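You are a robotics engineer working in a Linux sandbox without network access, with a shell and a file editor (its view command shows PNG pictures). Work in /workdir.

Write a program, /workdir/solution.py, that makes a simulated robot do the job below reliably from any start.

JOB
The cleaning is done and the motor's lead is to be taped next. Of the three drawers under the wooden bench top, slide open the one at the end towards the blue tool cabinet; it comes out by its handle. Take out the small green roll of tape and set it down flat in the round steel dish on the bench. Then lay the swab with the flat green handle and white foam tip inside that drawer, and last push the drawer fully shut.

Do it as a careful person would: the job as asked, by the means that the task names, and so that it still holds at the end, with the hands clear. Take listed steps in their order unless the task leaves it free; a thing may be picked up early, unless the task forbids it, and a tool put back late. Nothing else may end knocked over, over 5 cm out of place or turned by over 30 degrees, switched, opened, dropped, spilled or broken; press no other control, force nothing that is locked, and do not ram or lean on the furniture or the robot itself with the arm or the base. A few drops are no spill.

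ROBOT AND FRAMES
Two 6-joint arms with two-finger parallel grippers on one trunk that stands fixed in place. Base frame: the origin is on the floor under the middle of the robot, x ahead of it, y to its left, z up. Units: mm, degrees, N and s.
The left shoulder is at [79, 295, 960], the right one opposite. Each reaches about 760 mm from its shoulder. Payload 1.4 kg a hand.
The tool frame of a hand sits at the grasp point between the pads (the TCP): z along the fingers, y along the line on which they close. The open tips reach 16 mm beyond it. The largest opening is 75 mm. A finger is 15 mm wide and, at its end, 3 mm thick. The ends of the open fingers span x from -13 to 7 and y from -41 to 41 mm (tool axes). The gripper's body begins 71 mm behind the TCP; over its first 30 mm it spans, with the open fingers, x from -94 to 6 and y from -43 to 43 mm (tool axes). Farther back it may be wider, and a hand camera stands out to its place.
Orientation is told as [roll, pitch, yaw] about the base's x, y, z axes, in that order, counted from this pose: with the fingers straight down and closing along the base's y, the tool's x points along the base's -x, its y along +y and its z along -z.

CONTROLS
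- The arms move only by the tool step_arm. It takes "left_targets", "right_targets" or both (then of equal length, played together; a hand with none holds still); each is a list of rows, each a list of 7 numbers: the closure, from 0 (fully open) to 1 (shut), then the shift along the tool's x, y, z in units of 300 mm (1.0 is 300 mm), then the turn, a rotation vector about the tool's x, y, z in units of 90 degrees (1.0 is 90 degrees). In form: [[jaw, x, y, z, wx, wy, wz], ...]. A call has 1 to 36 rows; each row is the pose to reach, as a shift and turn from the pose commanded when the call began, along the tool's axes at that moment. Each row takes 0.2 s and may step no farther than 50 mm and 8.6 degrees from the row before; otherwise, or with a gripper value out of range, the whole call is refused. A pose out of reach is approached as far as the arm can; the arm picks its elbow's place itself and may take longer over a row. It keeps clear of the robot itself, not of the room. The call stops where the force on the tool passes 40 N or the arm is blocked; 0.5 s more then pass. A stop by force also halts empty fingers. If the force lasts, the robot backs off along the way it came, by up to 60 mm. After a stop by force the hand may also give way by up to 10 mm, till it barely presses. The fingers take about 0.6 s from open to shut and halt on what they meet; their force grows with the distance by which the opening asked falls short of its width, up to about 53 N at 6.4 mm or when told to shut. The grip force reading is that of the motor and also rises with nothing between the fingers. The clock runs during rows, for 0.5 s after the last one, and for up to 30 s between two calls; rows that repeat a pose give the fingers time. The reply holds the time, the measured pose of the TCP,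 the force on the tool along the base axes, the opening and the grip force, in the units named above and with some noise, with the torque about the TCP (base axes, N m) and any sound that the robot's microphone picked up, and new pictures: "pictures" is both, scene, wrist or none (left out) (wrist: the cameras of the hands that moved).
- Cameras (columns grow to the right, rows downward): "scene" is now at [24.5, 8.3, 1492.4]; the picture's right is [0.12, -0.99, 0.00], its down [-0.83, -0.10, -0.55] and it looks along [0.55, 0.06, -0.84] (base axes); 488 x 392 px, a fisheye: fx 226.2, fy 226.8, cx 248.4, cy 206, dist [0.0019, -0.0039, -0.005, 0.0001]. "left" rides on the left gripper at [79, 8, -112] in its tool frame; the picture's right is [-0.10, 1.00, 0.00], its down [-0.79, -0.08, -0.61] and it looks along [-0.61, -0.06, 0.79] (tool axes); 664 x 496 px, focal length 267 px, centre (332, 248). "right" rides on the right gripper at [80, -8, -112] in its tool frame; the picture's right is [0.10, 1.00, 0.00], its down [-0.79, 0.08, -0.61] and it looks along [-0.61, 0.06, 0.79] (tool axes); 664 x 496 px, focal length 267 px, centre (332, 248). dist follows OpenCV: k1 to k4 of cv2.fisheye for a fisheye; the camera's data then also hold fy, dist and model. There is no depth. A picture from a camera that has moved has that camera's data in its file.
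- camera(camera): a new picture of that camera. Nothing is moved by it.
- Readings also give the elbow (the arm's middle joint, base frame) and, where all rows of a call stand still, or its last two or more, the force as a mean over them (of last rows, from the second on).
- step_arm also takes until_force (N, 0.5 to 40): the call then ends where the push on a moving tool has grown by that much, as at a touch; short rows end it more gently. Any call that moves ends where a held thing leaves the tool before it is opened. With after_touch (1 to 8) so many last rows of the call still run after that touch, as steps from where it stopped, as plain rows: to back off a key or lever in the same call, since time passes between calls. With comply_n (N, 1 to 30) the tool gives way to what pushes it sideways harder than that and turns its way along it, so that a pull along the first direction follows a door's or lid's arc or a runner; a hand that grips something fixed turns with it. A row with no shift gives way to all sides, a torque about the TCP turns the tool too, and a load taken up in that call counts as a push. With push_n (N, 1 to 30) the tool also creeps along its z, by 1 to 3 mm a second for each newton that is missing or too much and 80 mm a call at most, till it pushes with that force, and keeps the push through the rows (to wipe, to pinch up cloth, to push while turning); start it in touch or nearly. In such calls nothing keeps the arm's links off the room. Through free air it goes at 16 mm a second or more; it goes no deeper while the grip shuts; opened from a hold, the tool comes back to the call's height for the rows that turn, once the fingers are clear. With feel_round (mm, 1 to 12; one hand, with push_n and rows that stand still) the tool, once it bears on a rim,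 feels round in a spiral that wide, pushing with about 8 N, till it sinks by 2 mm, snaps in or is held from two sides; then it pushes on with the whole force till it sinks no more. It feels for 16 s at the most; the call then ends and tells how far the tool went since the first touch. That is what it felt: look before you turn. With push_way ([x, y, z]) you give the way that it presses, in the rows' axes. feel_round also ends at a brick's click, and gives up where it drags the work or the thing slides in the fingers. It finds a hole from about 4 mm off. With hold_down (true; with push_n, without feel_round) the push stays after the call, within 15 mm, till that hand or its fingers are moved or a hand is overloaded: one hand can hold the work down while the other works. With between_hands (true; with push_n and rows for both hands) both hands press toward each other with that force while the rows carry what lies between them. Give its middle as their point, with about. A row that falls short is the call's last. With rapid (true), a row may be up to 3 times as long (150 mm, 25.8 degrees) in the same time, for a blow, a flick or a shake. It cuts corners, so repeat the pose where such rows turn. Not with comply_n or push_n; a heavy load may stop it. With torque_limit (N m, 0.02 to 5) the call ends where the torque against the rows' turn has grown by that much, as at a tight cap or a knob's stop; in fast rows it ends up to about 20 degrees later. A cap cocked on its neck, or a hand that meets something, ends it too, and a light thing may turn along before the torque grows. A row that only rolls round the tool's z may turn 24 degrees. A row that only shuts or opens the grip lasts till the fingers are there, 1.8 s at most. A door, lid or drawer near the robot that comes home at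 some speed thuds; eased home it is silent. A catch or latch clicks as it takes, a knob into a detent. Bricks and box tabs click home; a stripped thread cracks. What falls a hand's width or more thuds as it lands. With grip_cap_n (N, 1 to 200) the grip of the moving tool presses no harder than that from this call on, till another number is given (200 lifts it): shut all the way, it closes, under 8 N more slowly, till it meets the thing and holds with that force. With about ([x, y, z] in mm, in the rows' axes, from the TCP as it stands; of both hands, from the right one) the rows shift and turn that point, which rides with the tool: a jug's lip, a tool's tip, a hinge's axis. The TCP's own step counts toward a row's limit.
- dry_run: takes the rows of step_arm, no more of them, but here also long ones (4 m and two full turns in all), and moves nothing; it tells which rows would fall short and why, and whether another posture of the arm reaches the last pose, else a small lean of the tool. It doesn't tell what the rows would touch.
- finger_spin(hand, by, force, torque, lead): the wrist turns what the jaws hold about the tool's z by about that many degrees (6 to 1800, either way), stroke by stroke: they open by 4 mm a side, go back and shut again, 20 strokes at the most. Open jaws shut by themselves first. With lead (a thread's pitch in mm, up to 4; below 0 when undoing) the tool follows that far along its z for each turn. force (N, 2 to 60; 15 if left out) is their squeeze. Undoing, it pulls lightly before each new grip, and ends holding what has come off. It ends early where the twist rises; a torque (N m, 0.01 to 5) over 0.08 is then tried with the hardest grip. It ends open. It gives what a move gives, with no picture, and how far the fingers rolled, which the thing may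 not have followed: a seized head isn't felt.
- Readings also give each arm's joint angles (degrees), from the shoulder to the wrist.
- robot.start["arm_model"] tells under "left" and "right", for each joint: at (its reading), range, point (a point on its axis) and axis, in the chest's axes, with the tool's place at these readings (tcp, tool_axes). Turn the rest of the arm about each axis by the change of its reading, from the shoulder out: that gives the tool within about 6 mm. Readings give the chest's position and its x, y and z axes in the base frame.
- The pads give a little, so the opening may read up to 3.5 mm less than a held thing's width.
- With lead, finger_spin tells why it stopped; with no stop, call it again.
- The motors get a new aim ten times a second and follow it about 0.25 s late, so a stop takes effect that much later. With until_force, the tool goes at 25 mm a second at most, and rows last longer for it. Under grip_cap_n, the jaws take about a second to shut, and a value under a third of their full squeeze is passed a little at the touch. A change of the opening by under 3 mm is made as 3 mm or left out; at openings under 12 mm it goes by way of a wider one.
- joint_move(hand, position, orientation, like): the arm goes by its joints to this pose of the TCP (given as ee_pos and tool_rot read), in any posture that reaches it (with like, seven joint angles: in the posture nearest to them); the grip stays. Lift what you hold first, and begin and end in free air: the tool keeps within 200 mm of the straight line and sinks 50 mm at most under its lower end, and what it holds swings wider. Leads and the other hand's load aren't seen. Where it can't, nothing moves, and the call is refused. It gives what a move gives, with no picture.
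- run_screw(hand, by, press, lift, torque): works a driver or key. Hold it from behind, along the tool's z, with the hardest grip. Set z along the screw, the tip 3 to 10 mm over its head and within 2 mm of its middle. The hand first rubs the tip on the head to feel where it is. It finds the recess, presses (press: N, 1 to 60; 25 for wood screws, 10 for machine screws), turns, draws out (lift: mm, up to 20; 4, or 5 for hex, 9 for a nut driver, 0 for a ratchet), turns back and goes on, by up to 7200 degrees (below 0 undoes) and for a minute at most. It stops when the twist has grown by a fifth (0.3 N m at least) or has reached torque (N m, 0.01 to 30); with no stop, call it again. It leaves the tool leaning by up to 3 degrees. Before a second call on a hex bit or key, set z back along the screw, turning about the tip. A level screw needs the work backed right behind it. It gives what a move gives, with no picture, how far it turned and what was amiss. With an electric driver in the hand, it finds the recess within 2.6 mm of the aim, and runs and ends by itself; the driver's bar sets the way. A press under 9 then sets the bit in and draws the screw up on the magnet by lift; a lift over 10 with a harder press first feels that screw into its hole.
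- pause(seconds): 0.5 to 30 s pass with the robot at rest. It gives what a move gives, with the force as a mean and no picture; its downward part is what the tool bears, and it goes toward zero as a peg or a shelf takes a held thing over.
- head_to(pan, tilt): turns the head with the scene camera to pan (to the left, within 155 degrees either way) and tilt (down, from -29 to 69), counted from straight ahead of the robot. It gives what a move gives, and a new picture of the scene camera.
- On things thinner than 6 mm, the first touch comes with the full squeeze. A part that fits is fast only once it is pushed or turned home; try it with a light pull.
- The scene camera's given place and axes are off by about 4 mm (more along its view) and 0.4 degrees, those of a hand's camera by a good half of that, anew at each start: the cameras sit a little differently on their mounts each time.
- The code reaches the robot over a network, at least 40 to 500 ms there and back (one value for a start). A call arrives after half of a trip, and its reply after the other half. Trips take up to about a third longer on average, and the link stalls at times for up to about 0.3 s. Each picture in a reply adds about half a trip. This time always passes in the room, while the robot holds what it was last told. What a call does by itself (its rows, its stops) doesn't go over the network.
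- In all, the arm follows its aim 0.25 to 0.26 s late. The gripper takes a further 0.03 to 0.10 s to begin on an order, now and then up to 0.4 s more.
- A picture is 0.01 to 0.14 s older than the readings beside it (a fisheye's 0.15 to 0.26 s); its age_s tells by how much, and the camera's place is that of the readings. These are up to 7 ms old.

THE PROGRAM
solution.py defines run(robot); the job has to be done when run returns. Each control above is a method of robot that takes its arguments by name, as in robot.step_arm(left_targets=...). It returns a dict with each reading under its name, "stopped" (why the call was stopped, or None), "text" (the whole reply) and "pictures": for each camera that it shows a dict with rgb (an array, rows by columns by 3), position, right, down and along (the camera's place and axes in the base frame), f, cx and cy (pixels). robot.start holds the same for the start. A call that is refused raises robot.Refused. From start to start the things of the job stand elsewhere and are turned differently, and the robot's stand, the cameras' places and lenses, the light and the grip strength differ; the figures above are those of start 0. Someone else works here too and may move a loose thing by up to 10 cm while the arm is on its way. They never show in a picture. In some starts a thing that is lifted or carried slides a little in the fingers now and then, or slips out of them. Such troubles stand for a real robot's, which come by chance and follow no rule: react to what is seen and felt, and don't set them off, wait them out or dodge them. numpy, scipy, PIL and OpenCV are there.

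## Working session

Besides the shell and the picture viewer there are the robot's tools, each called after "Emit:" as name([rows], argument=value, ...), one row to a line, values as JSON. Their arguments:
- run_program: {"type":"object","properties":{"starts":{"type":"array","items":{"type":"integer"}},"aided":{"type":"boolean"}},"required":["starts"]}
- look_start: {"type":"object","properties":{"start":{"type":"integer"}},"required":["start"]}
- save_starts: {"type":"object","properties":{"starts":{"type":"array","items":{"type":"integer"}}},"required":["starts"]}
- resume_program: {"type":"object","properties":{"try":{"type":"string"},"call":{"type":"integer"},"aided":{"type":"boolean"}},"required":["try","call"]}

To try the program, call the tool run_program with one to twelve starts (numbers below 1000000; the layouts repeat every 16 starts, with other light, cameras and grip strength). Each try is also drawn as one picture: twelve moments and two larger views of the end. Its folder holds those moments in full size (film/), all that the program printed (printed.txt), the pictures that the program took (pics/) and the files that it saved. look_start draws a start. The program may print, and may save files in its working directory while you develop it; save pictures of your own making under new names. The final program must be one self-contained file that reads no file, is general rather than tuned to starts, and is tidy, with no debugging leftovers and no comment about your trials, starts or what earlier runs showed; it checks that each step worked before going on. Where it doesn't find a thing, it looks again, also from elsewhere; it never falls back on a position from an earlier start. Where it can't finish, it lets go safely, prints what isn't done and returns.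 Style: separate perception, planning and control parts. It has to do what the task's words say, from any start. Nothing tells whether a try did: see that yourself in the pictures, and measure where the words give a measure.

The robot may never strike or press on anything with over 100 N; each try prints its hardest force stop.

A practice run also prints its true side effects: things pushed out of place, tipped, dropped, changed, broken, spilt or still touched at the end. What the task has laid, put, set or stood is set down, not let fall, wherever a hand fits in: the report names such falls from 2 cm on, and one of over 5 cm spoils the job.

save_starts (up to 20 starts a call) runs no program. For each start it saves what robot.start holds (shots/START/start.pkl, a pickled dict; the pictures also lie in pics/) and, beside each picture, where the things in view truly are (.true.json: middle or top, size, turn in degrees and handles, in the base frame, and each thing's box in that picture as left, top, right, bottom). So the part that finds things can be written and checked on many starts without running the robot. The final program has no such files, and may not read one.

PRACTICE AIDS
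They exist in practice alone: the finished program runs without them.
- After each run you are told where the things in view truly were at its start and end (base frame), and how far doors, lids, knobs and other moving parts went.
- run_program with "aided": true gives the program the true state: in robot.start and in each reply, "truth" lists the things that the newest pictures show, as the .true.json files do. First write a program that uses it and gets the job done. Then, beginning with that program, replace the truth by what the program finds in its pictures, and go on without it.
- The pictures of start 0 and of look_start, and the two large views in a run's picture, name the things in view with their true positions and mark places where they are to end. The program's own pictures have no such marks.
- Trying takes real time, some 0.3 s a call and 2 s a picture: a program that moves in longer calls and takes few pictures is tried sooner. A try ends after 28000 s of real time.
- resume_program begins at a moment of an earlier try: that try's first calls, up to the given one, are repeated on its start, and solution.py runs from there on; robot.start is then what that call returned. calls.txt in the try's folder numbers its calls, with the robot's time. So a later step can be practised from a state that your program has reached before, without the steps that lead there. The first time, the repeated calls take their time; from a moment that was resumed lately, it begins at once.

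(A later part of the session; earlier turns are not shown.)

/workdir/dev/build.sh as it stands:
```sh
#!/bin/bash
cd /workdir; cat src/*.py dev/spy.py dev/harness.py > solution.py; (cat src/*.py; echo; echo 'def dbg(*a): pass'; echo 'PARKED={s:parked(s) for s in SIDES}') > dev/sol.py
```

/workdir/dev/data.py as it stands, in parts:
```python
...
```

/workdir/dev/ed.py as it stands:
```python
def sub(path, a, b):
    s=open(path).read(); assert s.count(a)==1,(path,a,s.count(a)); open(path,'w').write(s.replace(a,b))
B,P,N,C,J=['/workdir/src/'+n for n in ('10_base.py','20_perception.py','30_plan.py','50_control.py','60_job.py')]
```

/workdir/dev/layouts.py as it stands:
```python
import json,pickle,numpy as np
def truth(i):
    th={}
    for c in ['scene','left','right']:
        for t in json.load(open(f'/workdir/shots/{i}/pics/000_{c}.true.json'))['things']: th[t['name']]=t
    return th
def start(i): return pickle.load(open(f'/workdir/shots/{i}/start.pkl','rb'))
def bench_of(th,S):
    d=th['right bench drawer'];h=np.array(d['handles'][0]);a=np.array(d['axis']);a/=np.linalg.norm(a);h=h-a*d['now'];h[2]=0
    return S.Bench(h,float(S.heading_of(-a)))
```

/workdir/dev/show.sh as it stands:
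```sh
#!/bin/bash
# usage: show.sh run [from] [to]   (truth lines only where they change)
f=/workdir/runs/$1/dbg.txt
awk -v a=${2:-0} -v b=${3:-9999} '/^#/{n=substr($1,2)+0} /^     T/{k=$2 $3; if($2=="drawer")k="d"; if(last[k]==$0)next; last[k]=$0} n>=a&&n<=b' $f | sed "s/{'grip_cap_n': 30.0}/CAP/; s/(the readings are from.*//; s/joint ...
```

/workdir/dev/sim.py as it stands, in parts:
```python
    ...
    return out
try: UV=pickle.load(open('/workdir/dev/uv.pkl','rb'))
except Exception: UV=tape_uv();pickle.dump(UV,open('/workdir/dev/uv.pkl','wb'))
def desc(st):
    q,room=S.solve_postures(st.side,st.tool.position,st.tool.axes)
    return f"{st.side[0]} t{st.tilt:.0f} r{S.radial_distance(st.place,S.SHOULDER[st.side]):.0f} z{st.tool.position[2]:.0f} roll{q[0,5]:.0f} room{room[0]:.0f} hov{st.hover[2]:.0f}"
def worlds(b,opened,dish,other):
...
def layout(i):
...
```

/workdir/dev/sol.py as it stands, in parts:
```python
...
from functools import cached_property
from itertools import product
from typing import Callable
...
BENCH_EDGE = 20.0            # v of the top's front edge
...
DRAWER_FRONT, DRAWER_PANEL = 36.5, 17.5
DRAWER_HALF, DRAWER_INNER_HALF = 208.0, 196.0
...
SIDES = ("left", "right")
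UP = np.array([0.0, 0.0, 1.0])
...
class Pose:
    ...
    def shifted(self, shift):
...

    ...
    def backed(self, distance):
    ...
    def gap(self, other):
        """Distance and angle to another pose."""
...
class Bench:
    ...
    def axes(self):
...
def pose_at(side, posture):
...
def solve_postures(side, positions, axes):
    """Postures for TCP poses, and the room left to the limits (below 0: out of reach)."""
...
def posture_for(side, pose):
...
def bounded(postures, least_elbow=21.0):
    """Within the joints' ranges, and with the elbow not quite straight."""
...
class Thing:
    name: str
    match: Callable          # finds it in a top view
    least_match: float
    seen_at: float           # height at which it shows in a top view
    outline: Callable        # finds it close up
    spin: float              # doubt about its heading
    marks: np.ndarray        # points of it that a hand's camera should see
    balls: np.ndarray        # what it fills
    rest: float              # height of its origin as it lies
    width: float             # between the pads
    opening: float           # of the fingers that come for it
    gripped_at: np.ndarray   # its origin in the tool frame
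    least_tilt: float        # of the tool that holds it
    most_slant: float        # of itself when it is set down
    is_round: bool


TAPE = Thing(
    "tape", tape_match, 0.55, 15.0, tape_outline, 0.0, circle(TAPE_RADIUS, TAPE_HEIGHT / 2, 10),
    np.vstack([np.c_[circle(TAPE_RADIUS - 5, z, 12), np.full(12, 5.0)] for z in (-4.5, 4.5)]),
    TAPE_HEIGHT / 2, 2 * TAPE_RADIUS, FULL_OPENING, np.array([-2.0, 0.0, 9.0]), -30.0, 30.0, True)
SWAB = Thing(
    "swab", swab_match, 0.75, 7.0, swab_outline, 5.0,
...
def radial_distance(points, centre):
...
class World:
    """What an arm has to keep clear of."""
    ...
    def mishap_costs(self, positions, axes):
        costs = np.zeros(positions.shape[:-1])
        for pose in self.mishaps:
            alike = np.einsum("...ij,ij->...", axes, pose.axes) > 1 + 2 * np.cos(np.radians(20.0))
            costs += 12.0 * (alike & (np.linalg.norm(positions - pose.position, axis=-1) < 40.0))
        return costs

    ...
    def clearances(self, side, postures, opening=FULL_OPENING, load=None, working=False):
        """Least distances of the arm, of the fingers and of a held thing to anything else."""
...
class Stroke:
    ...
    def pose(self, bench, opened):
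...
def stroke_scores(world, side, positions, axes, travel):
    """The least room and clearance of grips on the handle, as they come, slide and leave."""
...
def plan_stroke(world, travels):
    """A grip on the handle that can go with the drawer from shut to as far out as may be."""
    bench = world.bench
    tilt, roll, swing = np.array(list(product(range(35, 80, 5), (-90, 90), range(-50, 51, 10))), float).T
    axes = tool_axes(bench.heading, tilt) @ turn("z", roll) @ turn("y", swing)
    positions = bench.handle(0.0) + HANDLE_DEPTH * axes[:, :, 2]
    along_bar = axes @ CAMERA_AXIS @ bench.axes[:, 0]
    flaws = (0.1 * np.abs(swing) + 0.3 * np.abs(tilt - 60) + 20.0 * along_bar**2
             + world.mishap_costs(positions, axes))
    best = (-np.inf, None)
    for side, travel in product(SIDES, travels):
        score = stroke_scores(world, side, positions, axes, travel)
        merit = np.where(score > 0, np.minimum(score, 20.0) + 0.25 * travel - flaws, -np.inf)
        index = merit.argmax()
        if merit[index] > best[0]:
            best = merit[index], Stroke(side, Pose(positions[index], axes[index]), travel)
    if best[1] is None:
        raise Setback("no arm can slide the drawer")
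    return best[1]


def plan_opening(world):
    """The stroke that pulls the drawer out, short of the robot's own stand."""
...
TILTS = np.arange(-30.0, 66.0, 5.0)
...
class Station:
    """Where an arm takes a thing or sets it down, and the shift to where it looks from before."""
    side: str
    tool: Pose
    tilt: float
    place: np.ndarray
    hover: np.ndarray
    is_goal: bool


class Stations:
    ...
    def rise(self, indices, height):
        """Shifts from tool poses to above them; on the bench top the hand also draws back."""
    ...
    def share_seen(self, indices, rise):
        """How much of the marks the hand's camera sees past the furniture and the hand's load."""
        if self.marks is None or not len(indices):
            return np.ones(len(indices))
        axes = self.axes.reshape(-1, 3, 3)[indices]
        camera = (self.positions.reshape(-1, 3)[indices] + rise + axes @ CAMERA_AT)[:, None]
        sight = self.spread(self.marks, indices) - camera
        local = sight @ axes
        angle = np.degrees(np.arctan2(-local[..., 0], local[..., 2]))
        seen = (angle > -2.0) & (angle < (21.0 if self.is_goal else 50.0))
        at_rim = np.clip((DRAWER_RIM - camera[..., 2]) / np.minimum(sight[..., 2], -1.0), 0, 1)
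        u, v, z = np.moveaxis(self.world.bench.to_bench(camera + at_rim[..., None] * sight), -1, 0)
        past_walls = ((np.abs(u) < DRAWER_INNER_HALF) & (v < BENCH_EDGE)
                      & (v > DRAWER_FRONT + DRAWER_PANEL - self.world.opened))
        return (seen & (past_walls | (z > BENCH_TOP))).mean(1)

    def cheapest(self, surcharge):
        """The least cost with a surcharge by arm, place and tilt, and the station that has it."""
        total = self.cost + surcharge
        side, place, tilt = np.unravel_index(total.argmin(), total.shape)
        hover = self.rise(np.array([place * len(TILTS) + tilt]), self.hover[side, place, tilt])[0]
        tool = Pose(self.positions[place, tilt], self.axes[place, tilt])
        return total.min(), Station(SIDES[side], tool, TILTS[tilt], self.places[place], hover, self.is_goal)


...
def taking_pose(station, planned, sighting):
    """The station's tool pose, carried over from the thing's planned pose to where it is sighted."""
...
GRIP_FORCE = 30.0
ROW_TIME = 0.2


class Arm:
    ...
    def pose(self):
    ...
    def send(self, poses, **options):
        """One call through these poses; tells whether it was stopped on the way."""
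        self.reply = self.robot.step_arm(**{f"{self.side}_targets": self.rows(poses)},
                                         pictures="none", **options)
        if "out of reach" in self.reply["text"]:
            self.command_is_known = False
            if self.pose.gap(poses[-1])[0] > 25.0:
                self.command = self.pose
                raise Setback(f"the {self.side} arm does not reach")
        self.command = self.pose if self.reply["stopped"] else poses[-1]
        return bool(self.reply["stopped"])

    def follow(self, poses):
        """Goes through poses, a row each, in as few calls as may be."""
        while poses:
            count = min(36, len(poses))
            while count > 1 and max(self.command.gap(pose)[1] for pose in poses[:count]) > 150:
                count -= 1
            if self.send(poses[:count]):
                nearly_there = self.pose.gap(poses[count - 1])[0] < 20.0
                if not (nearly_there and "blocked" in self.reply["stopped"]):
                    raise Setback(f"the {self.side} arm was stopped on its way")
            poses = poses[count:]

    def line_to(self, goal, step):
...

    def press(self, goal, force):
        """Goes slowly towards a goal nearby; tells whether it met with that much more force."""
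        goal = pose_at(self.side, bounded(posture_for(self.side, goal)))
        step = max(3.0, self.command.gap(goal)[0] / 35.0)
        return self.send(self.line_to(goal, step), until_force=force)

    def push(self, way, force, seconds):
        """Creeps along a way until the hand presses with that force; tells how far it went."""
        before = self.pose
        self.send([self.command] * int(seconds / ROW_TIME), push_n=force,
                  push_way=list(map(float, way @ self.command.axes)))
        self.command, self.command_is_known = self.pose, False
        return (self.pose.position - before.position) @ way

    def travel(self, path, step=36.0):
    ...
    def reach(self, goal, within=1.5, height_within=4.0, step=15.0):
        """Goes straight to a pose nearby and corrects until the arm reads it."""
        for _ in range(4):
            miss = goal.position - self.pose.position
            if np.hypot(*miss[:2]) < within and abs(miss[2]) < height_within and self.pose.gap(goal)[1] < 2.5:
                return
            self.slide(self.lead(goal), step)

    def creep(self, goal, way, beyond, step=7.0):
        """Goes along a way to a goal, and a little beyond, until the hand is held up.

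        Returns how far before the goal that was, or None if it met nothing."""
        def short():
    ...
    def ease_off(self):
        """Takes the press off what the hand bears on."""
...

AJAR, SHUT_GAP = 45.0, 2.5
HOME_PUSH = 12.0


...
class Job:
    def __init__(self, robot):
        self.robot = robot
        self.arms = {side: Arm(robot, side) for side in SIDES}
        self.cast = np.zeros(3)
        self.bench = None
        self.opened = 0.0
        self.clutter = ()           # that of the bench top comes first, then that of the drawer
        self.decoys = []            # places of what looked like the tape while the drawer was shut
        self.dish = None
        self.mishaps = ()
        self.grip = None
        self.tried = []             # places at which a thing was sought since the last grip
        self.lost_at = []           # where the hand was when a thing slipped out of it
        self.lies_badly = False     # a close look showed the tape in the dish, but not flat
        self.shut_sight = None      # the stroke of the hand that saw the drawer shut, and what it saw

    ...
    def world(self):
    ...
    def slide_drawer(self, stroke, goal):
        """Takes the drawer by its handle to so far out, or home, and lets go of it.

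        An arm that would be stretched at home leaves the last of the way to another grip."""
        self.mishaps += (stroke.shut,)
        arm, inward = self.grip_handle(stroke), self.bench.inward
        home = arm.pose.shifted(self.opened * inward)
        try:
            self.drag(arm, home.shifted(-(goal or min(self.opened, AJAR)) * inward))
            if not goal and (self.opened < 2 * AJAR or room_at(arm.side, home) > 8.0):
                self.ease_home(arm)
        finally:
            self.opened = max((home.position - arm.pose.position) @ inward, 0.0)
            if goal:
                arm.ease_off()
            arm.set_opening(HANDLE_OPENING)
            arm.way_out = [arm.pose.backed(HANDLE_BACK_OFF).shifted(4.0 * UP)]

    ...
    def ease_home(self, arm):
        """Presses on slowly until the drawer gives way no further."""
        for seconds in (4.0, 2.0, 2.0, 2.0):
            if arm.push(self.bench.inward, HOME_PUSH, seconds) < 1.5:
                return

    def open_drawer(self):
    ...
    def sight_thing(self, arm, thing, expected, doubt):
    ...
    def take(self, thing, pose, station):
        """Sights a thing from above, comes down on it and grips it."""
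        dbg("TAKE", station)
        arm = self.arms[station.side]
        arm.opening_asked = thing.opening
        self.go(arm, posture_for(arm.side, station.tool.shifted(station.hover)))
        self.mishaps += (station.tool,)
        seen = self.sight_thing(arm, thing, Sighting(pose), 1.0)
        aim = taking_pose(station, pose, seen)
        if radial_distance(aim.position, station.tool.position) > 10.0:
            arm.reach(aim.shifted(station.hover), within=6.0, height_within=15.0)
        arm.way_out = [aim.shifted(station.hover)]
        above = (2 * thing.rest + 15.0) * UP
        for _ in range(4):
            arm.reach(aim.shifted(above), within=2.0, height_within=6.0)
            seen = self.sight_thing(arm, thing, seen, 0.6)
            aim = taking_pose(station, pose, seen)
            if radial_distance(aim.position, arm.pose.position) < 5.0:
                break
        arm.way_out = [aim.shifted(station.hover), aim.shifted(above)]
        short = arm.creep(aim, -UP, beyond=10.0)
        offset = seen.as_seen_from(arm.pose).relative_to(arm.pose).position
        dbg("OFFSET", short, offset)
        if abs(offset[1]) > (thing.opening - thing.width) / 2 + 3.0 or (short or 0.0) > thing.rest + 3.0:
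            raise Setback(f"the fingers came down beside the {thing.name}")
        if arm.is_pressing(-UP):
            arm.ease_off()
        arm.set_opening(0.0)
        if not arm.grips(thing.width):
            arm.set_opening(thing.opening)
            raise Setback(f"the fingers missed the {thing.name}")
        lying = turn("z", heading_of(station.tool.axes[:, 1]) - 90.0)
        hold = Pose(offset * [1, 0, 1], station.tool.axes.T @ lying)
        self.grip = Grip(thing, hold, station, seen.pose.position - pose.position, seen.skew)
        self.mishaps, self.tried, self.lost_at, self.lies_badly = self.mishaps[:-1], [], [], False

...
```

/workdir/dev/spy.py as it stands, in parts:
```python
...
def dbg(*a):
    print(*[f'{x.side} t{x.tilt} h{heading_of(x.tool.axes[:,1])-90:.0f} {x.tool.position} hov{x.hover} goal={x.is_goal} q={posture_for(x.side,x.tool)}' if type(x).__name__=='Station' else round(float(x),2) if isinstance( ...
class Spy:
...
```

View /workdir/v.png

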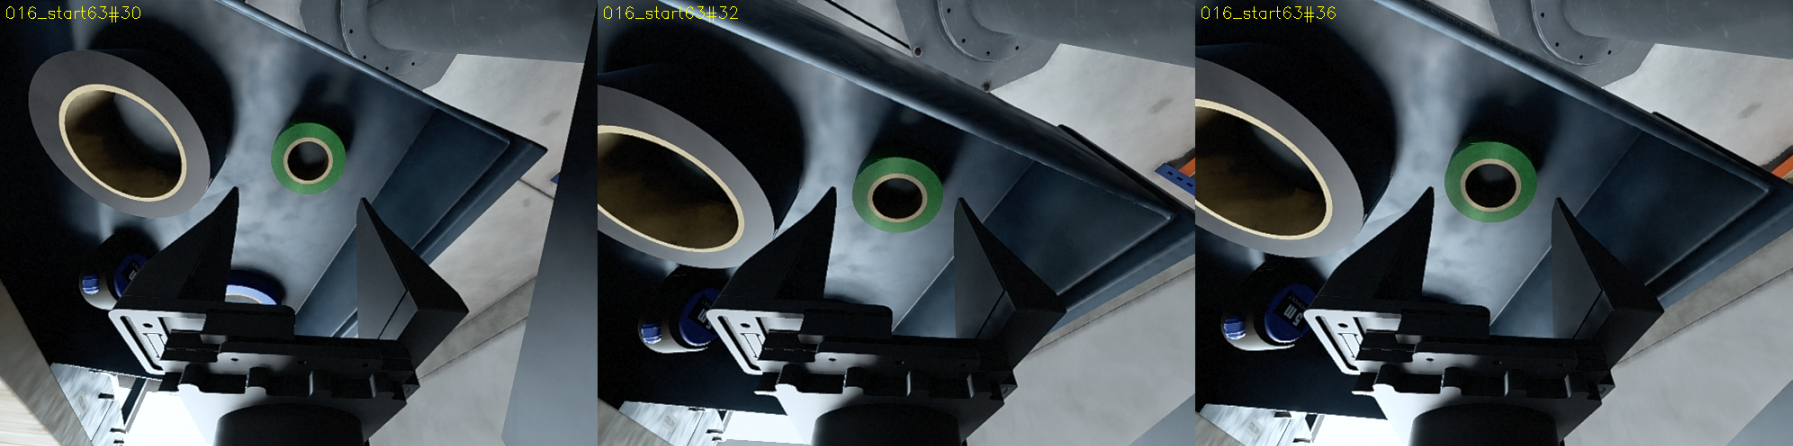

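```bash
cd /workdir && python - <<'EOF'
import sys;sys.path.insert(0,'/workdir/dev')
from ed import *
# control
sub(C,'''    def press(self, goal, force):
        """Goes slowly towards a goal nearby; tells whether it met with that much more force."""
        goal = pose_at(self.side, bounded(posture_for(self.side, goal)))
        step = max(3.0, self.command.gap(goal)[0] / 35.0)
        return self.send(self.line_to(goal, step), until_force=force)

    def push(self, way, force, seconds):
        """Creeps along a way until the hand presses with that force; tells how far it went."""
        before = self.pose
        self.send([self.command] * int(seconds / ROW_TIME), push_n=force,
                  push_way=list(map(float, way @ self.command.axes)))
        self.command, self.command_is_known = self.pose, False
        return (self.pose.position - before.position) @ way
''','''    def press(self, goal, force, step=3.0):
        """Goes slowly towards a goal, as far as it reaches, until it meets with that much more force."""
        def is_reached(pose):
            posture = posture_for(self.side, pose)
            return np.abs(posture - bounded(posture)).max() < 1.0

        poses = list(takewhile(is_reached, self.line_to(goal, step)))[:MOST_ROWS]
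        if poses:
            self.send(poses, until_force=force)
''')
sub(C,"ROW_TIME = 0.2\n","MOST_ROWS = 36\n")
sub(C,"count = min(36, len(poses))","count = min(MOST_ROWS, len(poses))")
sub(B,"from itertools import product","from itertools import product, takewhile")
sub(C,'''        self.command = self.pose if self.reply["stopped"] else poses[-1]
''','''        if "left the tool" in (self.reply["stopped"] or ""):
            self.opening_asked = max(self.opening, 20.0)
        self.command = self.pose if self.reply["stopped"] else poses[-1]
''')
sub(J,'''        for seconds in (4.0, 2.0, 2.0, 2.0):
            if arm.push(self.bench.inward, HOME_PUSH, seconds) < 1.5:
                return
''','''        inward = self.bench.inward
        for more in (0.0, 3.0, 6.0, 6.0, 6.0):
            before = arm.pose
            arm.press(arm.command.shifted(50.0 * inward), self.home_push + more, 1.4)
            if more and (arm.pose.position - before.position) @ inward < 1.0:
                break
        self.home_push = min(self.home_push + 5.0, 26.0)
''')
sub(J,'''            if goal:
                arm.ease_off()
''','''            arm.ease_off()
''')
sub(J,"AJAR, SHUT_GAP = 45.0, 2.5\nHOME_PUSH = 12.0\n","AJAR, SHUT_GAP = 40.0, 2.5\n")
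sub(J,'''        self.shut_sight = None ''','''        self.home_push = 15.0       # grows with each try to shut the drawer
        self.shut_sight = None ''')
# stroke: slack at home
sub(N,'''    for side, travel in product(SIDES, travels):
        score = stroke_scores(world, side, positions, axes, travel)
        merit = np.where(score > 0, np.minimum(score, 20.0) + 0.25 * travel - flaws, -np.inf)
''','''    for side, travel in product(SIDES, travels):
        score = stroke_scores(world, side, positions, axes, travel)
        spare = solve_postures(side, positions + 18.0 * bench.inward - 12.0 * UP, axes)[1]
        merit = np.minimum(score, 20.0) + 1.5 * np.minimum(spare, 5.0) + 0.25 * travel - flaws
        merit = np.where(score > 0, merit, -np.inf)
''')
sub(N,"costs += 12.0 * (alike","costs += 20.0 * (alike")
# last look
sub(N,'''    """Where an arm takes a thing or sets it down, and the shift to where it looks from before."""''',
'''    """Where an arm takes a thing or sets it down, and the shifts to its first and last look before.""" '''.rstrip())
sub(N,'''    hover: np.ndarray
    is_goal: bool
''','''    hover: np.ndarray
    peek: np.ndarray
    is_goal: bool
''')
sub(N,'''        hover = self.rise(np.array([place * len(TILTS) + tilt]), self.hover[side, place, tilt])[0]
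        tool = Pose(self.positions[place, tilt], self.axes[place, tilt])
        return total.min(), Station(SIDES[side], tool, TILTS[tilt], self.places[place], hover, self.is_goal)
''','''        index = np.array([place * len(TILTS) + tilt])
        hover = self.rise(index, self.hover[side, place, tilt])[0]
        peeks = np.outer(np.arange(self.thing.headroom, hover[2], 8.0), UP)
        peek = next((rise for rise in peeks if self.share_seen(index, rise)[0] > 0.85), hover)
        tool = Pose(self.positions[place, tilt], self.axes[place, tilt])
        return total.min(), Station(SIDES[side], tool, TILTS[tilt], self.places[place], hover, peek, self.is_goal)
''')
sub(N,'''        past_walls = ((np.abs(u) < DRAWER_INNER_HALF) & (v < BENCH_EDGE)
                      & (v > DRAWER_FRONT + DRAWER_PANEL - self.world.opened))
''','''        past_walls = ((np.abs(u) < DRAWER_INNER_HALF - 4.0) & (v < BENCH_EDGE)
                      & (v > DRAWER_FRONT + DRAWER_PANEL + 4.0 - self.world.opened))
''')
sub(P,'''    is_round: bool

''','''    is_round: bool

    @property
    def headroom(self):
        """The rise of the tool at which the fingertips are clear of it."""
        return 2 * self.rest + 15.0

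''')
sub(J,'''        aim = taking_pose(station, pose, seen)
        if radial_distance(aim.position, station.tool.position) > 10.0:''','''        aim, self.tried = taking_pose(station, pose, seen), []
        if radial_distance(aim.position, station.tool.position) > 10.0:''')
sub(J,'''        above = (2 * thing.rest + 15.0) * UP
        for _ in range(4):
            arm.reach(aim.shifted(above), within=2.0, height_within=6.0)
            seen = self.sight_thing(arm, thing, seen, 0.6)
            aim = taking_pose(station, pose, seen)
            if radial_distance(aim.position, arm.pose.position) < 5.0:
                break
        arm.way_out = [aim.shifted(station.hover), aim.shifted(above)]
''','''        for _ in range(4):
            arm.reach(aim.shifted(station.peek), within=2.0, height_within=6.0)
            seen = self.sight_thing(arm, thing, seen, 0.6)
            aim = taking_pose(station, pose, seen)
            if radial_distance(aim.position + station.peek, arm.pose.position) < 5.0:
                break
        above = aim.shifted(thing.headroom * UP)
        arm.reach(above, within=5.0, height_within=10.0)
        arm.way_out = [aim.shifted(station.hover), above]
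''')
sub(J,"self.mishaps, self.tried, self.lost_at, self.lies_badly = self.mishaps[:-1], [], [], False","self.mishaps, self.lost_at, self.lies_badly = self.mishaps[:-1], [], False")
sub(J,"# places at which a thing was sought since the last grip","# places at which a thing was sought in vain")
sub('/workdir/dev/spy.py',"hov{x.hover}","hov{x.hover} peek{x.peek[2]:.0f}")
sub('/workdir/dev/sim.py','''hov{st.hover[2]:.0f}"''','''hov{st.hover[2]:.0f}/{st.peek[2]:.0f}"''')
EOF
dev/build.sh; cat > dev/t7.py <<'EOF'
from sim import *
def d(b,s):
    q,room=S.solve_postures(s.side,s.shut.position,s.shut.axes);z=s.shut.axes[:,2]
    return f"{s.side[0]} {s.travel:.0f} room{room[0]:.0f} elbow{q[0,2]:.0f} tilt{np.degrees(np.arccos(-z[2])):.0f}"
for i in range(16):
    b=layout(i)[0];W=S.World(S.PARKED,b);g=S.plan_opening(W);op=g.travel-6
    print(i,'|',d(b,g),'|',d(b,S.plan_stroke(replace(W,opened=op),[op])),'|',d(b,S.plan_stroke(replace(W,opened=40),[40])),flush=True)
EOF
cd dev; OMP_NUM_THREADS=1 timeout 500 python t7.py
```

```text
0 | l 310 room80 elbow78 tilt52 | l 304 room47 elbow63 tilt48 | r 40 room27 elbow51 tilt60
1 | l 310 room18 elbow119 tilt75 | l 304 room18 elbow119 tilt75 | l 40 room65 elbow112 tilt61
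2 | l 290 room64 elbow81 tilt76 | l 284 room64 elbow81 tilt76 | l 40 room84 elbow90 tilt61
3 | r 310 room45 elbow62 tilt67 | r 304 room67 elbow73 tilt61 | r 40 room43 elbow90 tilt61
4 | l 310 room80 elbow78 tilt52 | l 304 room47 elbow63 tilt48 | r 40 room27 elbow51 tilt60
5 | l 310 room40 elbow97 tilt77 | l 304 room40 elbow97 tilt77 | l 40 room71 elbow115 tilt61
6 | l 310 room49 elbow117 tilt67 | l 304 room49 elbow117 tilt67 | l 40 room45 elbow62 tilt50
7 | l 310 room33 elbow55 tilt71 | l 304 room33 elbow55 tilt71 | l 40 room14 elbow41 tilt67
8 | l 270 room66 elbow72 tilt67 | l 264 room66 elbow72 tilt67 | l 40 room74 elbow81 tilt61
9 | r 310 room36 elbow57 tilt61 | r 304 room36 elbow57 tilt61 | r 40 room26 elbow72 tilt61
10 | l 310 room80 elbow78 tilt52 | l 304 room47 elbow63 tilt48 | r 40 room27 elbow51 tilt60
11 | l 290 room64 elbow81 tilt76 | l 284 room64 elbow81 tilt76 | l 40 room84 elbow90 tilt61
12 | l 290 room58 elbow85 tilt76 | l 284 room58 elbow85 tilt76 | l 40 room91 elbow95 tilt61
13 | l 310 room40 elbow97 tilt77 | l 304 room40 elbow97 tilt77 | l 40 room71 elbow115 tilt61
14 | l 290 room64 elbow81 tilt76 | l 284 room64 elbow81 tilt76 | l 40 room84 elbow90 tilt61
15 | l 310 room54 elbow94 tilt77 | l 304 room54 elbow94 tilt77 | l 40 room68 elbow110 tilt61
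```

```bash
cd /workdir/dev && cat > t7b.py <<'EOF'
from sim import *
for i in (0,1,2,3,5,6,7,8,9,12,15):
    b=layout(i)[0];W=S.World(S.PARKED,b);g=S.plan_opening(W)
    out=[]
    for op,back in [(0,0),(0,70),(g.travel/2,0),(g.travel,0),(g.travel,40)]:
        P=g.pose(b,op).backed(back);q,room=S.solve_postures(g.side,P.position,P.axes);a,f,_=replace(W,opened=op).clearances(g.side,q,44.,working=True)
        out.append(f"r{room[0]:.0f} a{a[0]:.0f} f{f[0]:.1f}")
    print(i,g.side[0],g.travel,'z',g.shut.axes[:,2]@b.axes,' | '.join(out),flush=True)
EOF
OMP_NUM_THREADS=1 timeout 500 python t7b.py
```

```text
0 l 310.0 z [ 0.5  0.6 -0.6] r80 a33 f5.4 | r115 a74 f32.6 | r96 a50 f5.4 | r59 a50 f5.4 | r68 a40 f29.9
1 l 310.0 z [ 0.   1.  -0.3] r18 a57 f11.3 | r29 a75 f65.0 | r24 a51 f11.3 | r41 a45 f11.3 | r20 a53 f50.0
2 l 290.0 z [ 0.3  0.9 -0.2] r64 a34 f10.8 | r58 a86 f61.1 | r30 a34 f10.8 | r22 a34 f10.8 | r21 a34 f47.1
3 r 310.0 z [-0.3  0.9 -0.4] r45 a34 f8.0 | r74 a84 f52.9 | r67 a34 f8.0 | r43 a34 f8.0 | r39 a44 f42.1
5 l 310.0 z [ 0.5  0.8 -0.2] r40 a24 f11.2 | r26 a82 f57.3 | r18 a24 f11.2 | r49 a24 f11.2 | r30 a24 f44.7
6 l 310.0 z [ 0.6  0.7 -0.4] r49 a38 f8.5 | r50 a74 f41.4 | r52 a43 f8.5 | r37 a43 f8.5 | r36 a70 f35.1
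7 l 310.0 z [ 0.8  0.6 -0.3] r33 a24 f10.0 | r72 a49 f37.5 | r52 a24 f10.0 | r28 a24 f10.0 | r52 a28 f32.2
8 l 270.0 z [ 0.3  0.9 -0.4] r66 a34 f8.0 | r83 a82 f52.9 | r60 a34 f8.0 | r41 a34 f8.0 | r49 a36 f42.1
9 r 310.0 z [ 0.2  0.9 -0.5] r36 a56 f6.9 | r91 a81 f50.9 | r82 a56 f6.9 | r70 a56 f6.9 | r74 a74 f41.0
12 l 290.0 z [ 0.3  0.9 -0.2] r58 a34 f10.8 | r45 a85 f61.1 | r34 a34 f10.8 | r24 a34 f10.8 | r32 a34 f47.1
15 l 310.0 z [ 0.5  0.8 -0.2] r54 a24 f11.2 | r41 a83 f57.3 | r32 a24 f11.2 | r29 a24 f11.2 | r44 a24 f44.7
```

Emit:
run_program(starts=[66,67,68,69,70,72,87,89,79,81], aided=true)

```text
start 66: the program ran to its end; ended at 320 s after 114 calls; force stops 0; side effects: none; picture: runs/017_start66/film.png
truly, at the start (base frame, mm): right bench drawer middle [678.0, -113.0, 691.0], slid to 0.0 (shut 0.0, open 330.0); steel parts dish middle [660.0, -36.0, 813.0], turned -147.0 degrees; foam swab middle [565.0, -174.0, 806.0], turned 41.0 degrees
truly, at the end (base frame, mm): right bench drawer middle [678.0, -113.0, 691.0], slid to 0.0 (shut 0.0, open 330.0); insulating tape middle [660.0, -38.0, 813.0], turned -64.0 degrees; steel parts dish middle [660.0, -36.0, 813.0], turned -147.0 degrees
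truly, parts that move: right bench drawer slides from 0 (shut) to 330 (open) mm: 0 at the start, 0 to 285.6 on the way, 0 at the end; middle bench drawer slides from 0 (shut) to 330 (open) mm: 0 at the start, 0 to 0 on the way, 0 at the end
Done: the tape is in the dish, and the swab is in the shut drawer.

start 67: the program ran to its end; ended at 284 s after 116 calls; force stops 0; side effects: none; picture: runs/017_start67/film.png
truly, at the start (base frame, mm): right bench drawer middle [715.0, 148.0, 691.0], slid to 0.0 (shut 0.0, open 330.0); steel parts dish middle [650.0, 396.0, 813.0], turned -54.0 degrees; foam swab middle [430.0, 236.0, 806.0], turned 114.0 degrees; middle bench drawer middle [417.0, 445.0, 691.0], slid to 0.0 (shut 0.0, open 330.0)
truly, at the end (base frame, mm): right bench drawer middle [715.0, 148.0, 691.0], slid to -0.0 (shut 0.0, open 330.0); insulating tape middle [656.0, 398.0, 813.0], turned -130.0 degrees; steel parts dish middle [650.0, 396.0, 813.0], turned -54.0 degrees; foam swab middle [725.0, 82.0, 674.0], turned 150.0 degrees; left bench drawer middle [119.0, 743.0, 691.0], slid to 0.0 (shut 0.0, open 330.0)
truly, parts that move: right bench drawer slides from 0 (shut) to 330 (open) mm: 0 at the start, 0 to 308.6 on the way, -0 at the end; middle bench drawer slides from 0 (shut) to 330 (open) mm: 0 at the start, 0 to 0 on the way, 0 at the end; left bench drawer slides from 0 (shut) to 330 (open) mm: 0 at the start, 0 to 0 on the way, 0 at the end; motor pulley turns from 0 (shut) to 360 (open) degrees: -0 at the start, -0 to -0 on the way, -0 at the end; volts dial turns from 0 (shut) to 240 (open) degrees: 0 at the start, 0 to 0 on the way, 0 at the end
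Done: the tape is in the dish, and the swab is in the shut drawer.

start 68: the program ran to its end; ended at 292 s after 111 calls; force stops 0; side effects: none; picture: runs/017_start68/film.png
truly, at the start (base frame, mm): right bench drawer middle [750.0, 254.0, 691.0], slid to 0.0 (shut 0.0, open 330.0); steel parts dish middle [744.0, 482.0, 813.0], turned -162.0 degrees; foam swab middle [708.0, 209.0, 806.0], turned 34.0 degrees; middle bench drawer middle [452.0, 551.0, 691.0], slid to 0.0 (shut 0.0, open 330.0); star screwdriver middle [566.0, 615.0, 813.0], turned 45.0 degrees; sponge middle [378.0, 873.0, 816.0]
truly, at the end (base frame, mm): right bench drawer middle [750.0, 254.0, 691.0], slid to -0.0 (shut 0.0, open 330.0); insulating tape middle [734.0, 480.0, 813.0], turned -25.0 degrees; steel parts dish middle [744.0, 482.0, 813.0], turned -161.0 degrees
truly, parts that move: right bench drawer slides from 0 (shut) to 330 (open) mm: 0 at the start, 0 to 295.2 on the way, -0 at the end; middle bench drawer slides from 0 (shut) to 330 (open) mm: 0 at the start, 0 to 0 on the way, 0 at the end; left bench drawer slides from 0 (shut) to 330 (open) mm: 0 at the start, 0 to 0 on the way, 0 at the end
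Done: the tape is in the dish, and the swab is in the shut drawer.

start 69: the program ran to its end; ended at 349 s after 135 calls; force stops 0; side effects: none; picture: runs/017_start69/film.png
truly, at the start (base frame, mm): right bench drawer middle [607.0, -43.0, 691.0], slid to 0.0 (shut 0.0, open 330.0); steel parts dish middle [668.0, -143.0, 813.0], turned 52.0 degrees; foam swab middle [466.0, -181.0, 806.0], turned -129.0 degrees; felt oiler middle [533.0, -284.0, 807.0], turned -132.0 degrees; new belt clip middle [675.0, -414.0, 810.0], turned -135.0 degrees
truly, at the end (base frame, mm): right bench drawer middle [607.0, -43.0, 691.0], slid to -0.0 (shut 0.0, open 330.0); insulating tape middle [670.0, -146.0, 813.0], turned 30.0 degrees; steel parts dish middle [668.0, -142.0, 813.0], turned 52.0 degrees
truly, parts that move: right bench drawer slides from 0 (shut) to 330 (open) mm: 0 at the start, 0 to 305.5 on the way, -0 at the end; middle bench drawer slides from 0 (shut) to 330 (open) mm: 0 at the start, 0 to 0 on the way, 0 at the end; spray bottle trigger turns from 0 (shut) to 20 (open) degrees: -0 at the start, -0 to -0 on the way, -0 at the end
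setback #44: the right arm was stopped on its way
Done: the tape is in the dish, and the swab is in the shut drawer.

start 70: the program ran to its end; ended at 259 s after 112 calls; force stops 0; side effects: none; picture: runs/017_start70/film.png
truly, at the start (base frame, mm): right bench drawer middle [501.0, 610.0, 691.0], slid to 0.0 (shut 0.0, open 330.0); steel parts dish middle [206.0, 627.0, 813.0], turned -12.0 degrees; foam swab middle [307.0, 497.0, 806.0], turned 11.0 degrees; star screwdriver middle [116.0, 735.0, 813.0], turned 90.0 degrees; middle bench drawer middle [80.0, 610.0, 691.0], slid to 0.0 (shut 0.0, open 330.0); felt oiler middle [426.0, 728.0, 807.0], turned 3.0 degrees; carriage motor middle [110.0, 955.0, 859.0], turned 0.0 degrees
truly, at the end (base frame, mm): right bench drawer middle [501.0, 610.0, 691.0], slid to -0.0 (shut 0.0, open 330.0); insulating tape middle [202.0, 627.0, 813.0], turned -103.0 degrees; steel parts dish middle [201.0, 628.0, 813.0], turned -13.0 degrees; sponge middle [-200.0, 785.0, 816.0]; middle bench drawer middle [80.0, 610.0, 691.0], slid to 0.0 (shut 0.0, open 330.0); left bench drawer middle [-341.0, 610.0, 691.0], slid to 0.0 (shut 0.0, open 330.0)
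truly, parts that move: right bench drawer slides from 0 (shut) to 330 (open) mm: 0 at the start, 0 to 294.7 on the way, -0 at the end; middle bench drawer slides from 0 (shut) to 330 (open) mm: 0 at the start, 0 to 0 on the way, 0 at the end; left bench drawer slides from 0 (shut) to 330 (open) mm: 0 at the start, 0 to 0 on the way, 0 at the end; motor pulley turns from 0 (shut) to 360 (open) degrees: -0 at the start, -0 to -0 on the way, -0 at the end
Done: the tape is in the dish, and the swab is in the shut drawer.

start 72: the program ran to its end; ended at 427 s after 187 calls; force stops 0; side effects: none; picture: runs/017_start72/film.png
truly, at the start (base frame, mm): right bench drawer middle [678.0, -184.0, 691.0], slid to 0.0 (shut 0.0, open 330.0); steel parts dish middle [775.0, -199.0, 813.0], turned 61.0 degrees; foam swab middle [515.0, -187.0, 806.0], turned -83.0 degrees
truly, at the end (base frame, mm): right bench drawer middle [678.0, -184.0, 691.0], slid to 0.1 (shut 0.0, open 330.0); insulating tape middle [758.0, -203.0, 813.0], turned 91.0 degrees; steel parts dish middle [765.0, -201.0, 813.0], turned 59.0 degrees
truly, parts that move: right bench drawer slides from 0 (shut) to 330 (open) mm: 0 at the start, 0 to 263.1 on the way, 0.1 at the end; middle bench drawer slides from 0 (shut) to 330 (open) mm: 0 at the start, 0 to 0 on the way, 0 at the end
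setback #69: the tape is not where it was
setback #114: the swab is not where it was
Done: the tape is in the dish, and the swab is in the shut drawer.

start 87: the program ran to its end; ended at 859 s after 235 calls; force stops 0; side effects: none; picture: runs/017_start87/film.png
truly, at the start (base frame, mm): right bench drawer middle [821.0, 183.0, 691.0], slid to 0.0 (shut 0.0, open 330.0); steel parts dish middle [693.0, 357.0, 813.0], turned 142.0 degrees; foam swab middle [573.0, 418.0, 806.0], turned -123.0 degrees
truly, at the end (base frame, mm): right bench drawer middle [608.0, -29.0, 691.0], slid to 300.3 (shut 0.0, open 330.0); insulating tape middle [633.0, -150.0, 677.0], turned -42.0 degrees; steel parts dish middle [693.0, 357.0, 813.0], turned 142.0 degrees; foam swab middle [573.0, 418.0, 806.0], turned -123.0 degrees; right bench drawer inside top [630.0, -8.0, 667.0], turned -45.0 degrees
truly, parts that move: right bench drawer slides from 0 (shut) to 330 (open) mm: 0 at the start, 0 to 300.3 on the way, 300.3 at the end; middle bench drawer slides from 0 (shut) to 330 (open) mm: 0 at the start, 0 to 0 on the way, 0 at the end; left bench drawer slides from 0 (shut) to 330 (open) mm: 0 at the start, 0 to 0 on the way, 0 at the end; motor pulley turns from 0 (shut) to 360 (open) degrees: -0 at the start, -0 to -0 on the way, -0 at the end
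setback #42: the fingers came down beside the tape
setback #46: no arm can bring the tape to its place
setback #47: no arm can bring the tape to its place
setback #67: no arm can bring the tape to its place
setback #87: no arm can bring the tape to its place
setback #107: no arm can bring the tape to its place
setback #129: the tape is not where it was
setback #152: the tape is not where it was
setback #173: no arm can bring the tape to its place
setback #195: the tape is not where it was
setback #216: no arm can bring the tape to its place
setback #235: no arm can bring the tape to its place
setback #235: no arm can bring the tape to its place
Gave up because no arm can bring the tape to its place. Not done: set the tape in the dish; lay the swab in the drawer; shut the drawer.

start 89: the program ran to its end; ended at 950 s after 434 calls; force stops 0; side effects: none; picture: runs/017_start89/film.png
truly, at the start (base frame, mm): right bench drawer middle [821.0, 41.0, 691.0], slid to 0.0 (shut 0.0, open 330.0); foam swab middle [525.0, 237.0, 806.0], turned 153.0 degrees
truly, at the end (base frame, mm): right bench drawer middle [604.0, -175.0, 691.0], slid to 306.4 (shut 0.0, open 330.0); insulating tape middle [730.0, 166.0, 813.0], turned -60.0 degrees; steel parts dish middle [726.0, 167.0, 813.0], turned 41.0 degrees; foam swab middle [525.0, 199.0, 806.0], turned -131.0 degrees; right bench drawer inside top [625.0, -154.0, 667.0], turned -45.0 degrees
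truly, parts that move: right bench drawer slides from 0 (shut) to 330 (open) mm: 0 at the start, 0 to 306.9 on the way, 306.4 at the end; middle bench drawer slides from 0 (shut) to 330 (open) mm: 0 at the start, 0 to 0 on the way, 0 at the end; left bench drawer slides from 0 (shut) to 330 (open) mm: 0 at the start, 0 to 0 on the way, 0 at the end; volts dial turns from 0 (shut) to 240 (open) degrees: 0 at the start, 0 to 0 on the way, 0 at the end; tester power switch turns from -12 (shut) to 12 (open) degrees: -12 at the start, -12 to -12 on the way, -12 at the end
setback #433: the step does not come to an end
Gave up because the step does not come to an end. Not done: lay the swab in the drawer; shut the drawer.

start 79: the program ran to its end; ended at 384 s after 141 calls; force stops 0; side effects: none; picture: runs/017_start79/film.png
truly, at the start (base frame, mm): right bench drawer middle [607.0, -113.0, 691.0], slid to 0.0 (shut 0.0, open 330.0); steel parts dish middle [758.0, -107.0, 813.0], turned 26.0 degrees; foam swab middle [548.0, -90.0, 806.0], turned -120.0 degrees; felt oiler middle [605.0, -283.0, 807.0], turned -132.0 degrees
truly, at the end (base frame, mm): right bench drawer middle [607.0, -113.0, 691.0], slid to 0.7 (shut 0.0, open 330.0); insulating tape middle [741.0, -112.0, 813.0], turned -50.0 degrees; steel parts dish middle [754.0, -107.0, 813.0], turned 24.0 degrees
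truly, parts that move: right bench drawer slides from 0 (shut) to 330 (open) mm: 0 at the start, 0 to 305.3 on the way, 0.7 at the end; middle bench drawer slides from 0 (shut) to 330 (open) mm: 0 at the start, 0 to 0 on the way, 0 at the end; motor pulley turns from 0 (shut) to 360 (open) degrees: -0 at the start, -0 to -0 on the way, -0 at the end
Done: the tape is in the dish, and the swab is in the shut drawer.

start 81: the program ran to its end; ended at 307 s after 106 calls; force stops 0; side effects: none; picture: runs/017_start81/film.png
truly, at the start (base frame, mm): right bench drawer middle [607.0, 99.0, 691.0], slid to 0.0 (shut 0.0, open 330.0); steel parts dish middle [709.0, 69.0, 813.0], turned -128.0 degrees; foam swab middle [416.0, -4.0, 806.0], turned -179.0 degrees; felt oiler middle [543.0, -133.0, 807.0], turned -132.0 degrees; new belt clip middle [675.0, -273.0, 810.0], turned -135.0 degrees
truly, at the end (base frame, mm): right bench drawer middle [607.0, 99.0, 691.0], slid to -0.0 (shut 0.0, open 330.0); insulating tape middle [708.0, 68.0, 813.0], turned -48.0 degrees; steel parts dish middle [709.0, 69.0, 813.0], turned -128.0 degrees
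truly, parts that move: right bench drawer slides from 0 (shut) to 330 (open) mm: 0 at the start, 0 to 297.7 on the way, -0 at the end; middle bench drawer slides from 0 (shut) to 330 (open) mm: 0 at the start, 0 to 0 on the way, 0 at the end
Done: the tape is in the dish, and the swab is in the shut drawer.
```

```bash
cd /workdir && dev/show.sh 017_start87 22 48 | cut -c1-170;  dev/show.sh 017_start87 49 235 | grep -E "LOCATED|TAKE|SEEN|fit|SETB" | cut -c1-150 | head -30
```

```text
#22 t=54.1 l n=3 p=[492.0 -163.0 706.3] F=[-2.9 4.8 1.8] o=43.9 g=0.0 CAP  
#23 t=55.5 l n=4 p=[454.0 -160.9 720.4] F=[5.1 -8.5 -6.0] o=43.9 g=0.1   
#24 t=63.6 l n=36 p=[383.7 661.4 989.2] F=[7.2 5.0 1.7] o=43.9 g=0.0   
#25 t=67.8 l n=18 p=[-124.2 519.8 1001.3] F=[-2.9 4.5 3.2] o=43.9 g=0.0   
#26 head_to {'pan': 10.941734277124082 'tilt': 55.0} 
     T tape [640.0 -144.0 677.0] -43.0 0
LOCATED tape [ 638.4 -133.9  677. ] 0.0 [690.6 361.9 800. ]
TAKE right t35.0 h-30 [ 632.5 -130.5  684.1] hov[ 0.  0. 90.] peek34 goal=False q=[ 20.9  86.7  31.4  38.1 -26.4  45.2]
#27 t=82.4 r n=21 p=[338.9 -234.3 1004.0] F=[-1.0 -1.2 -1.6] o=75.0 g=0.1   
#28 t=85.7 r n=13 p=[640.0 -126.5 795.3] F=[-0.3 -0.4 1.3] o=75.0 g=0.1   
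#29 camera {'camera': 'right'} 
   fit tape_outline 0.77 0.97 [-0.3  1.7 -0.7 -0.2 -0.9 -0.7  0.   0.   0. ]
SEEN tape [ 633.5 -151.   661. ] -0.0 [-1.   5.9 -2.6]
#30 t=89.9 r n=4 p=[628.6 -149.2 757.9] F=[-1.1 -0.4 1.2] o=75.0 g=0.1   
#31 t=91.3 r n=4 p=[639.0 -145.3 712.6] F=[-9.5 -2.1 4.2] o=75.0 g=0.1   
     T drawer 291.2
     T tape [638.0 -145.0 677.0] -43.0 0
#32 t=92.4 r n=2 p=[637.4 -143.5 709.5] F=[0.1 0.0 4.4] o=74.8 g=0.1   
     T drawer 291.9
#33 t=93.2 r n=1 p=[638.9 -144.7 708.4] F=[8.3 4.4 -0.2] o=74.8 g=0.0   
     T drawer 292.6
     T tape [637.0 -146.0 677.0] -43.0 0
#34 t=94.1 r n=1 p=[637.6 -144.0 708.0] F=[7.2 3.7 -2.0] o=74.8 g=0.2   
     T drawer 293.3
#35 camera {'camera': 'right'} 
     T drawer 293.4
   fit tape_outline 0.67 0.88 [ 0.2 -1.  -0.   0.8  0.1  2.5  0.   0.   0. ]
SEEN tape [ 638.4 -150.5  671.8] -0.0 [-0.4  3.8 -2.7]
#36 t=97.0 r n=1 p=[635.4 -145.3 710.9] F=[9.7 4.2 -2.5] o=75.0 g=0.1   
     T drawer 294.5
     T tape [636.0 -147.0 677.0] -43.0 0
#37 t=97.9 r n=1 p=[633.6 -146.6 714.4] F=[-6.1 -1.8 0.0] o=75.0 g=0.1   
     T drawer 294.7
#38 camera {'camera': 'right'} 
   fit tape_outline 0.73 0.92 [ 0.2  0.  -0.1 -0.  -0.   0.5  0.   0.   0. ]
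SEEN tape [ 637.9 -151.2  672.3] -0.0 [ 0.1  3.8 -2.8]
#39 t=101.0 r n=4 p=[639.0 -146.2 706.3] F=[-3.4 -0.8 3.2] o=75.0 g=0.1   
     T drawer 295.0
#40 t=101.9 r n=1 p=[639.6 -142.9 696.8] F=[6.3 3.1 3.6] o=74.8 g=0.1   
     T drawer 296.0
     T tape [635.0 -148.0 678.0] -43.0 0
#41 t=103.0 r n=2 p=[640.7 -144.4 698.5] F=[-10.1 -3.6 1.6] o=75.0 g=0.1   
     T drawer 296.9
     T tape [636.0 -148.0 677.0] -42.0 0
#42 t=103.8 r n=1 p=[639.5 -145.5 697.1] F=[1.9 0.3 1.8] o=75.0 g=0.1   
     T drawer 297.0
     T tape [635.0 -148.0 677.0] -42.0 0
OFFSET 17.71 [13.8 -6.9 20.3]
SETBACK the fingers came down beside the tape
#43 t=105.2 r n=3 p=[637.2 -146.3 712.9] F=[1.3 1.1 -4.2] o=74.8 g=0.0   
     T drawer 300.2
     T tape [633.0 -150.0 677.0] -42.0 0
#44 t=106.9 r n=5 p=[639.1 -148.6 782.2] F=[8.6 4.0 -0.9] o=75.0 g=0.1   
     T drawer 300.3
#45 t=117.8 r n=34 p=[-119.6 -519.4 1002.2] F=[3.7 2.7 -2.5] o=75.0 g=0.1   
#46 head_to {'pan': 10.941734277124082 'tilt': 55.0} 
LOCATED tape [ 632.9 -141.4  677. ] 0.0 [691.9 362.4 800. ]
SETBACK no arm can bring the tape to its place
#47 head_to {'pan': 10.941734277124082 'tilt': 55.0} 
LOCATED tape [ 633.  -141.3  677. ] 0.0 [691.9 362.4 800. ]
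SETBACK no arm can bring the tape to its place
#48 head_to {'pan': 10.941734277124082 'tilt': 55.0} 
LOCATED tape [ 633.  -141.1  677. ] 0.0 [691.8 362.4 800. ]
SETBACK no arm can bring the tape to its place
LOCATED tape [ 633.4 -141.7  677. ] 0.0 [691.7 362.5 800. ]
SETBACK no arm can bring the tape to its place
LOCATED tape [ 634.2 -141.5  677. ] 0.0 [692.6 361.9 800. ]
SETBACK no arm can bring the tape to its place
LOCATED tape [ 633.6 -141.6  677. ] 0.0 [691.8 362.3 800. ]
TAKE right t25.0 h15 [ 628.1 -143.1  684.6] hov[  0.   0. 110.] peek110 goal=False q=[15.5 85.2 32.7 37.2 -0.2  0.4]
   fit tape_outline 0.05 0.14 [ 0.6 -0.1  0.1 -1.7 -0.4 -0.2  0.   0.   0. ]
   fit tape_outline 0.06 0.14 [-0.3  0.7 -0.4 -0.2 -0.8 -0.9  1.2 -0.2  0. ]
SETBACK the tape is not where it was
LOCATED tape [ 633.7 -141.7  677. ] 0.0 [691.8 362.  800. ]
TAKE right t25.0 h15 [ 628.2 -143.1  684.6] hov[  0.   0. 110.] peek110 goal=False q=[15.5 85.2 32.6 37.2 -0.2  0.4]
   fit tape_outline 0.05 0.1 [-0.1  1.  -0.2 -0.3 -0.4 -0.7  0.   0.   0. ]
   fit tape_outline 0.08 0.18 [ 0.2  0.7  0.4 -0.9  0.4 -0.7  0.2 -1.1  0. ]
SETBACK the tape is not where it was
LOCATED tape [ 633.2 -141.2  677. ] 0.0 [692.  361.5 800. ]
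SETBACK no arm can bring the tape to its place
LOCATED tape [ 634.  -141.2  677. ] 0.0 [692.1 362.2 800. ]
TAKE right t25.0 h15 [ 628.5 -142.7  684.6] hov[  0.   0. 110.] peek106 goal=False q=[15.5 85.5 32.  37.5 -0.2  0.4]
   fit tape_outline 0.07 0.12 [-0.5  1.1 -0.3 -0.5 -0.7 -0.4  0.   0.   0. ]
   fit tape_outline 0.06 0.12 [-0.4  0.6 -0.1  0.2 -0.3 -1.7  0.3 -1.5  0. ]
SETBACK the tape is not where it was
LOCATED tape [ 633.3 -141.3  677. ] 0.0 [692.1 362.1 800. ]
SETBACK no arm can bring the tape to its place
LOCATED tape [ 633.4 -141.6  677. ] 0.0 [691.4 362.1 800. ]
SETBACK no arm can bring the tape to its place
SETBACK no arm can bring the tape to its place
```

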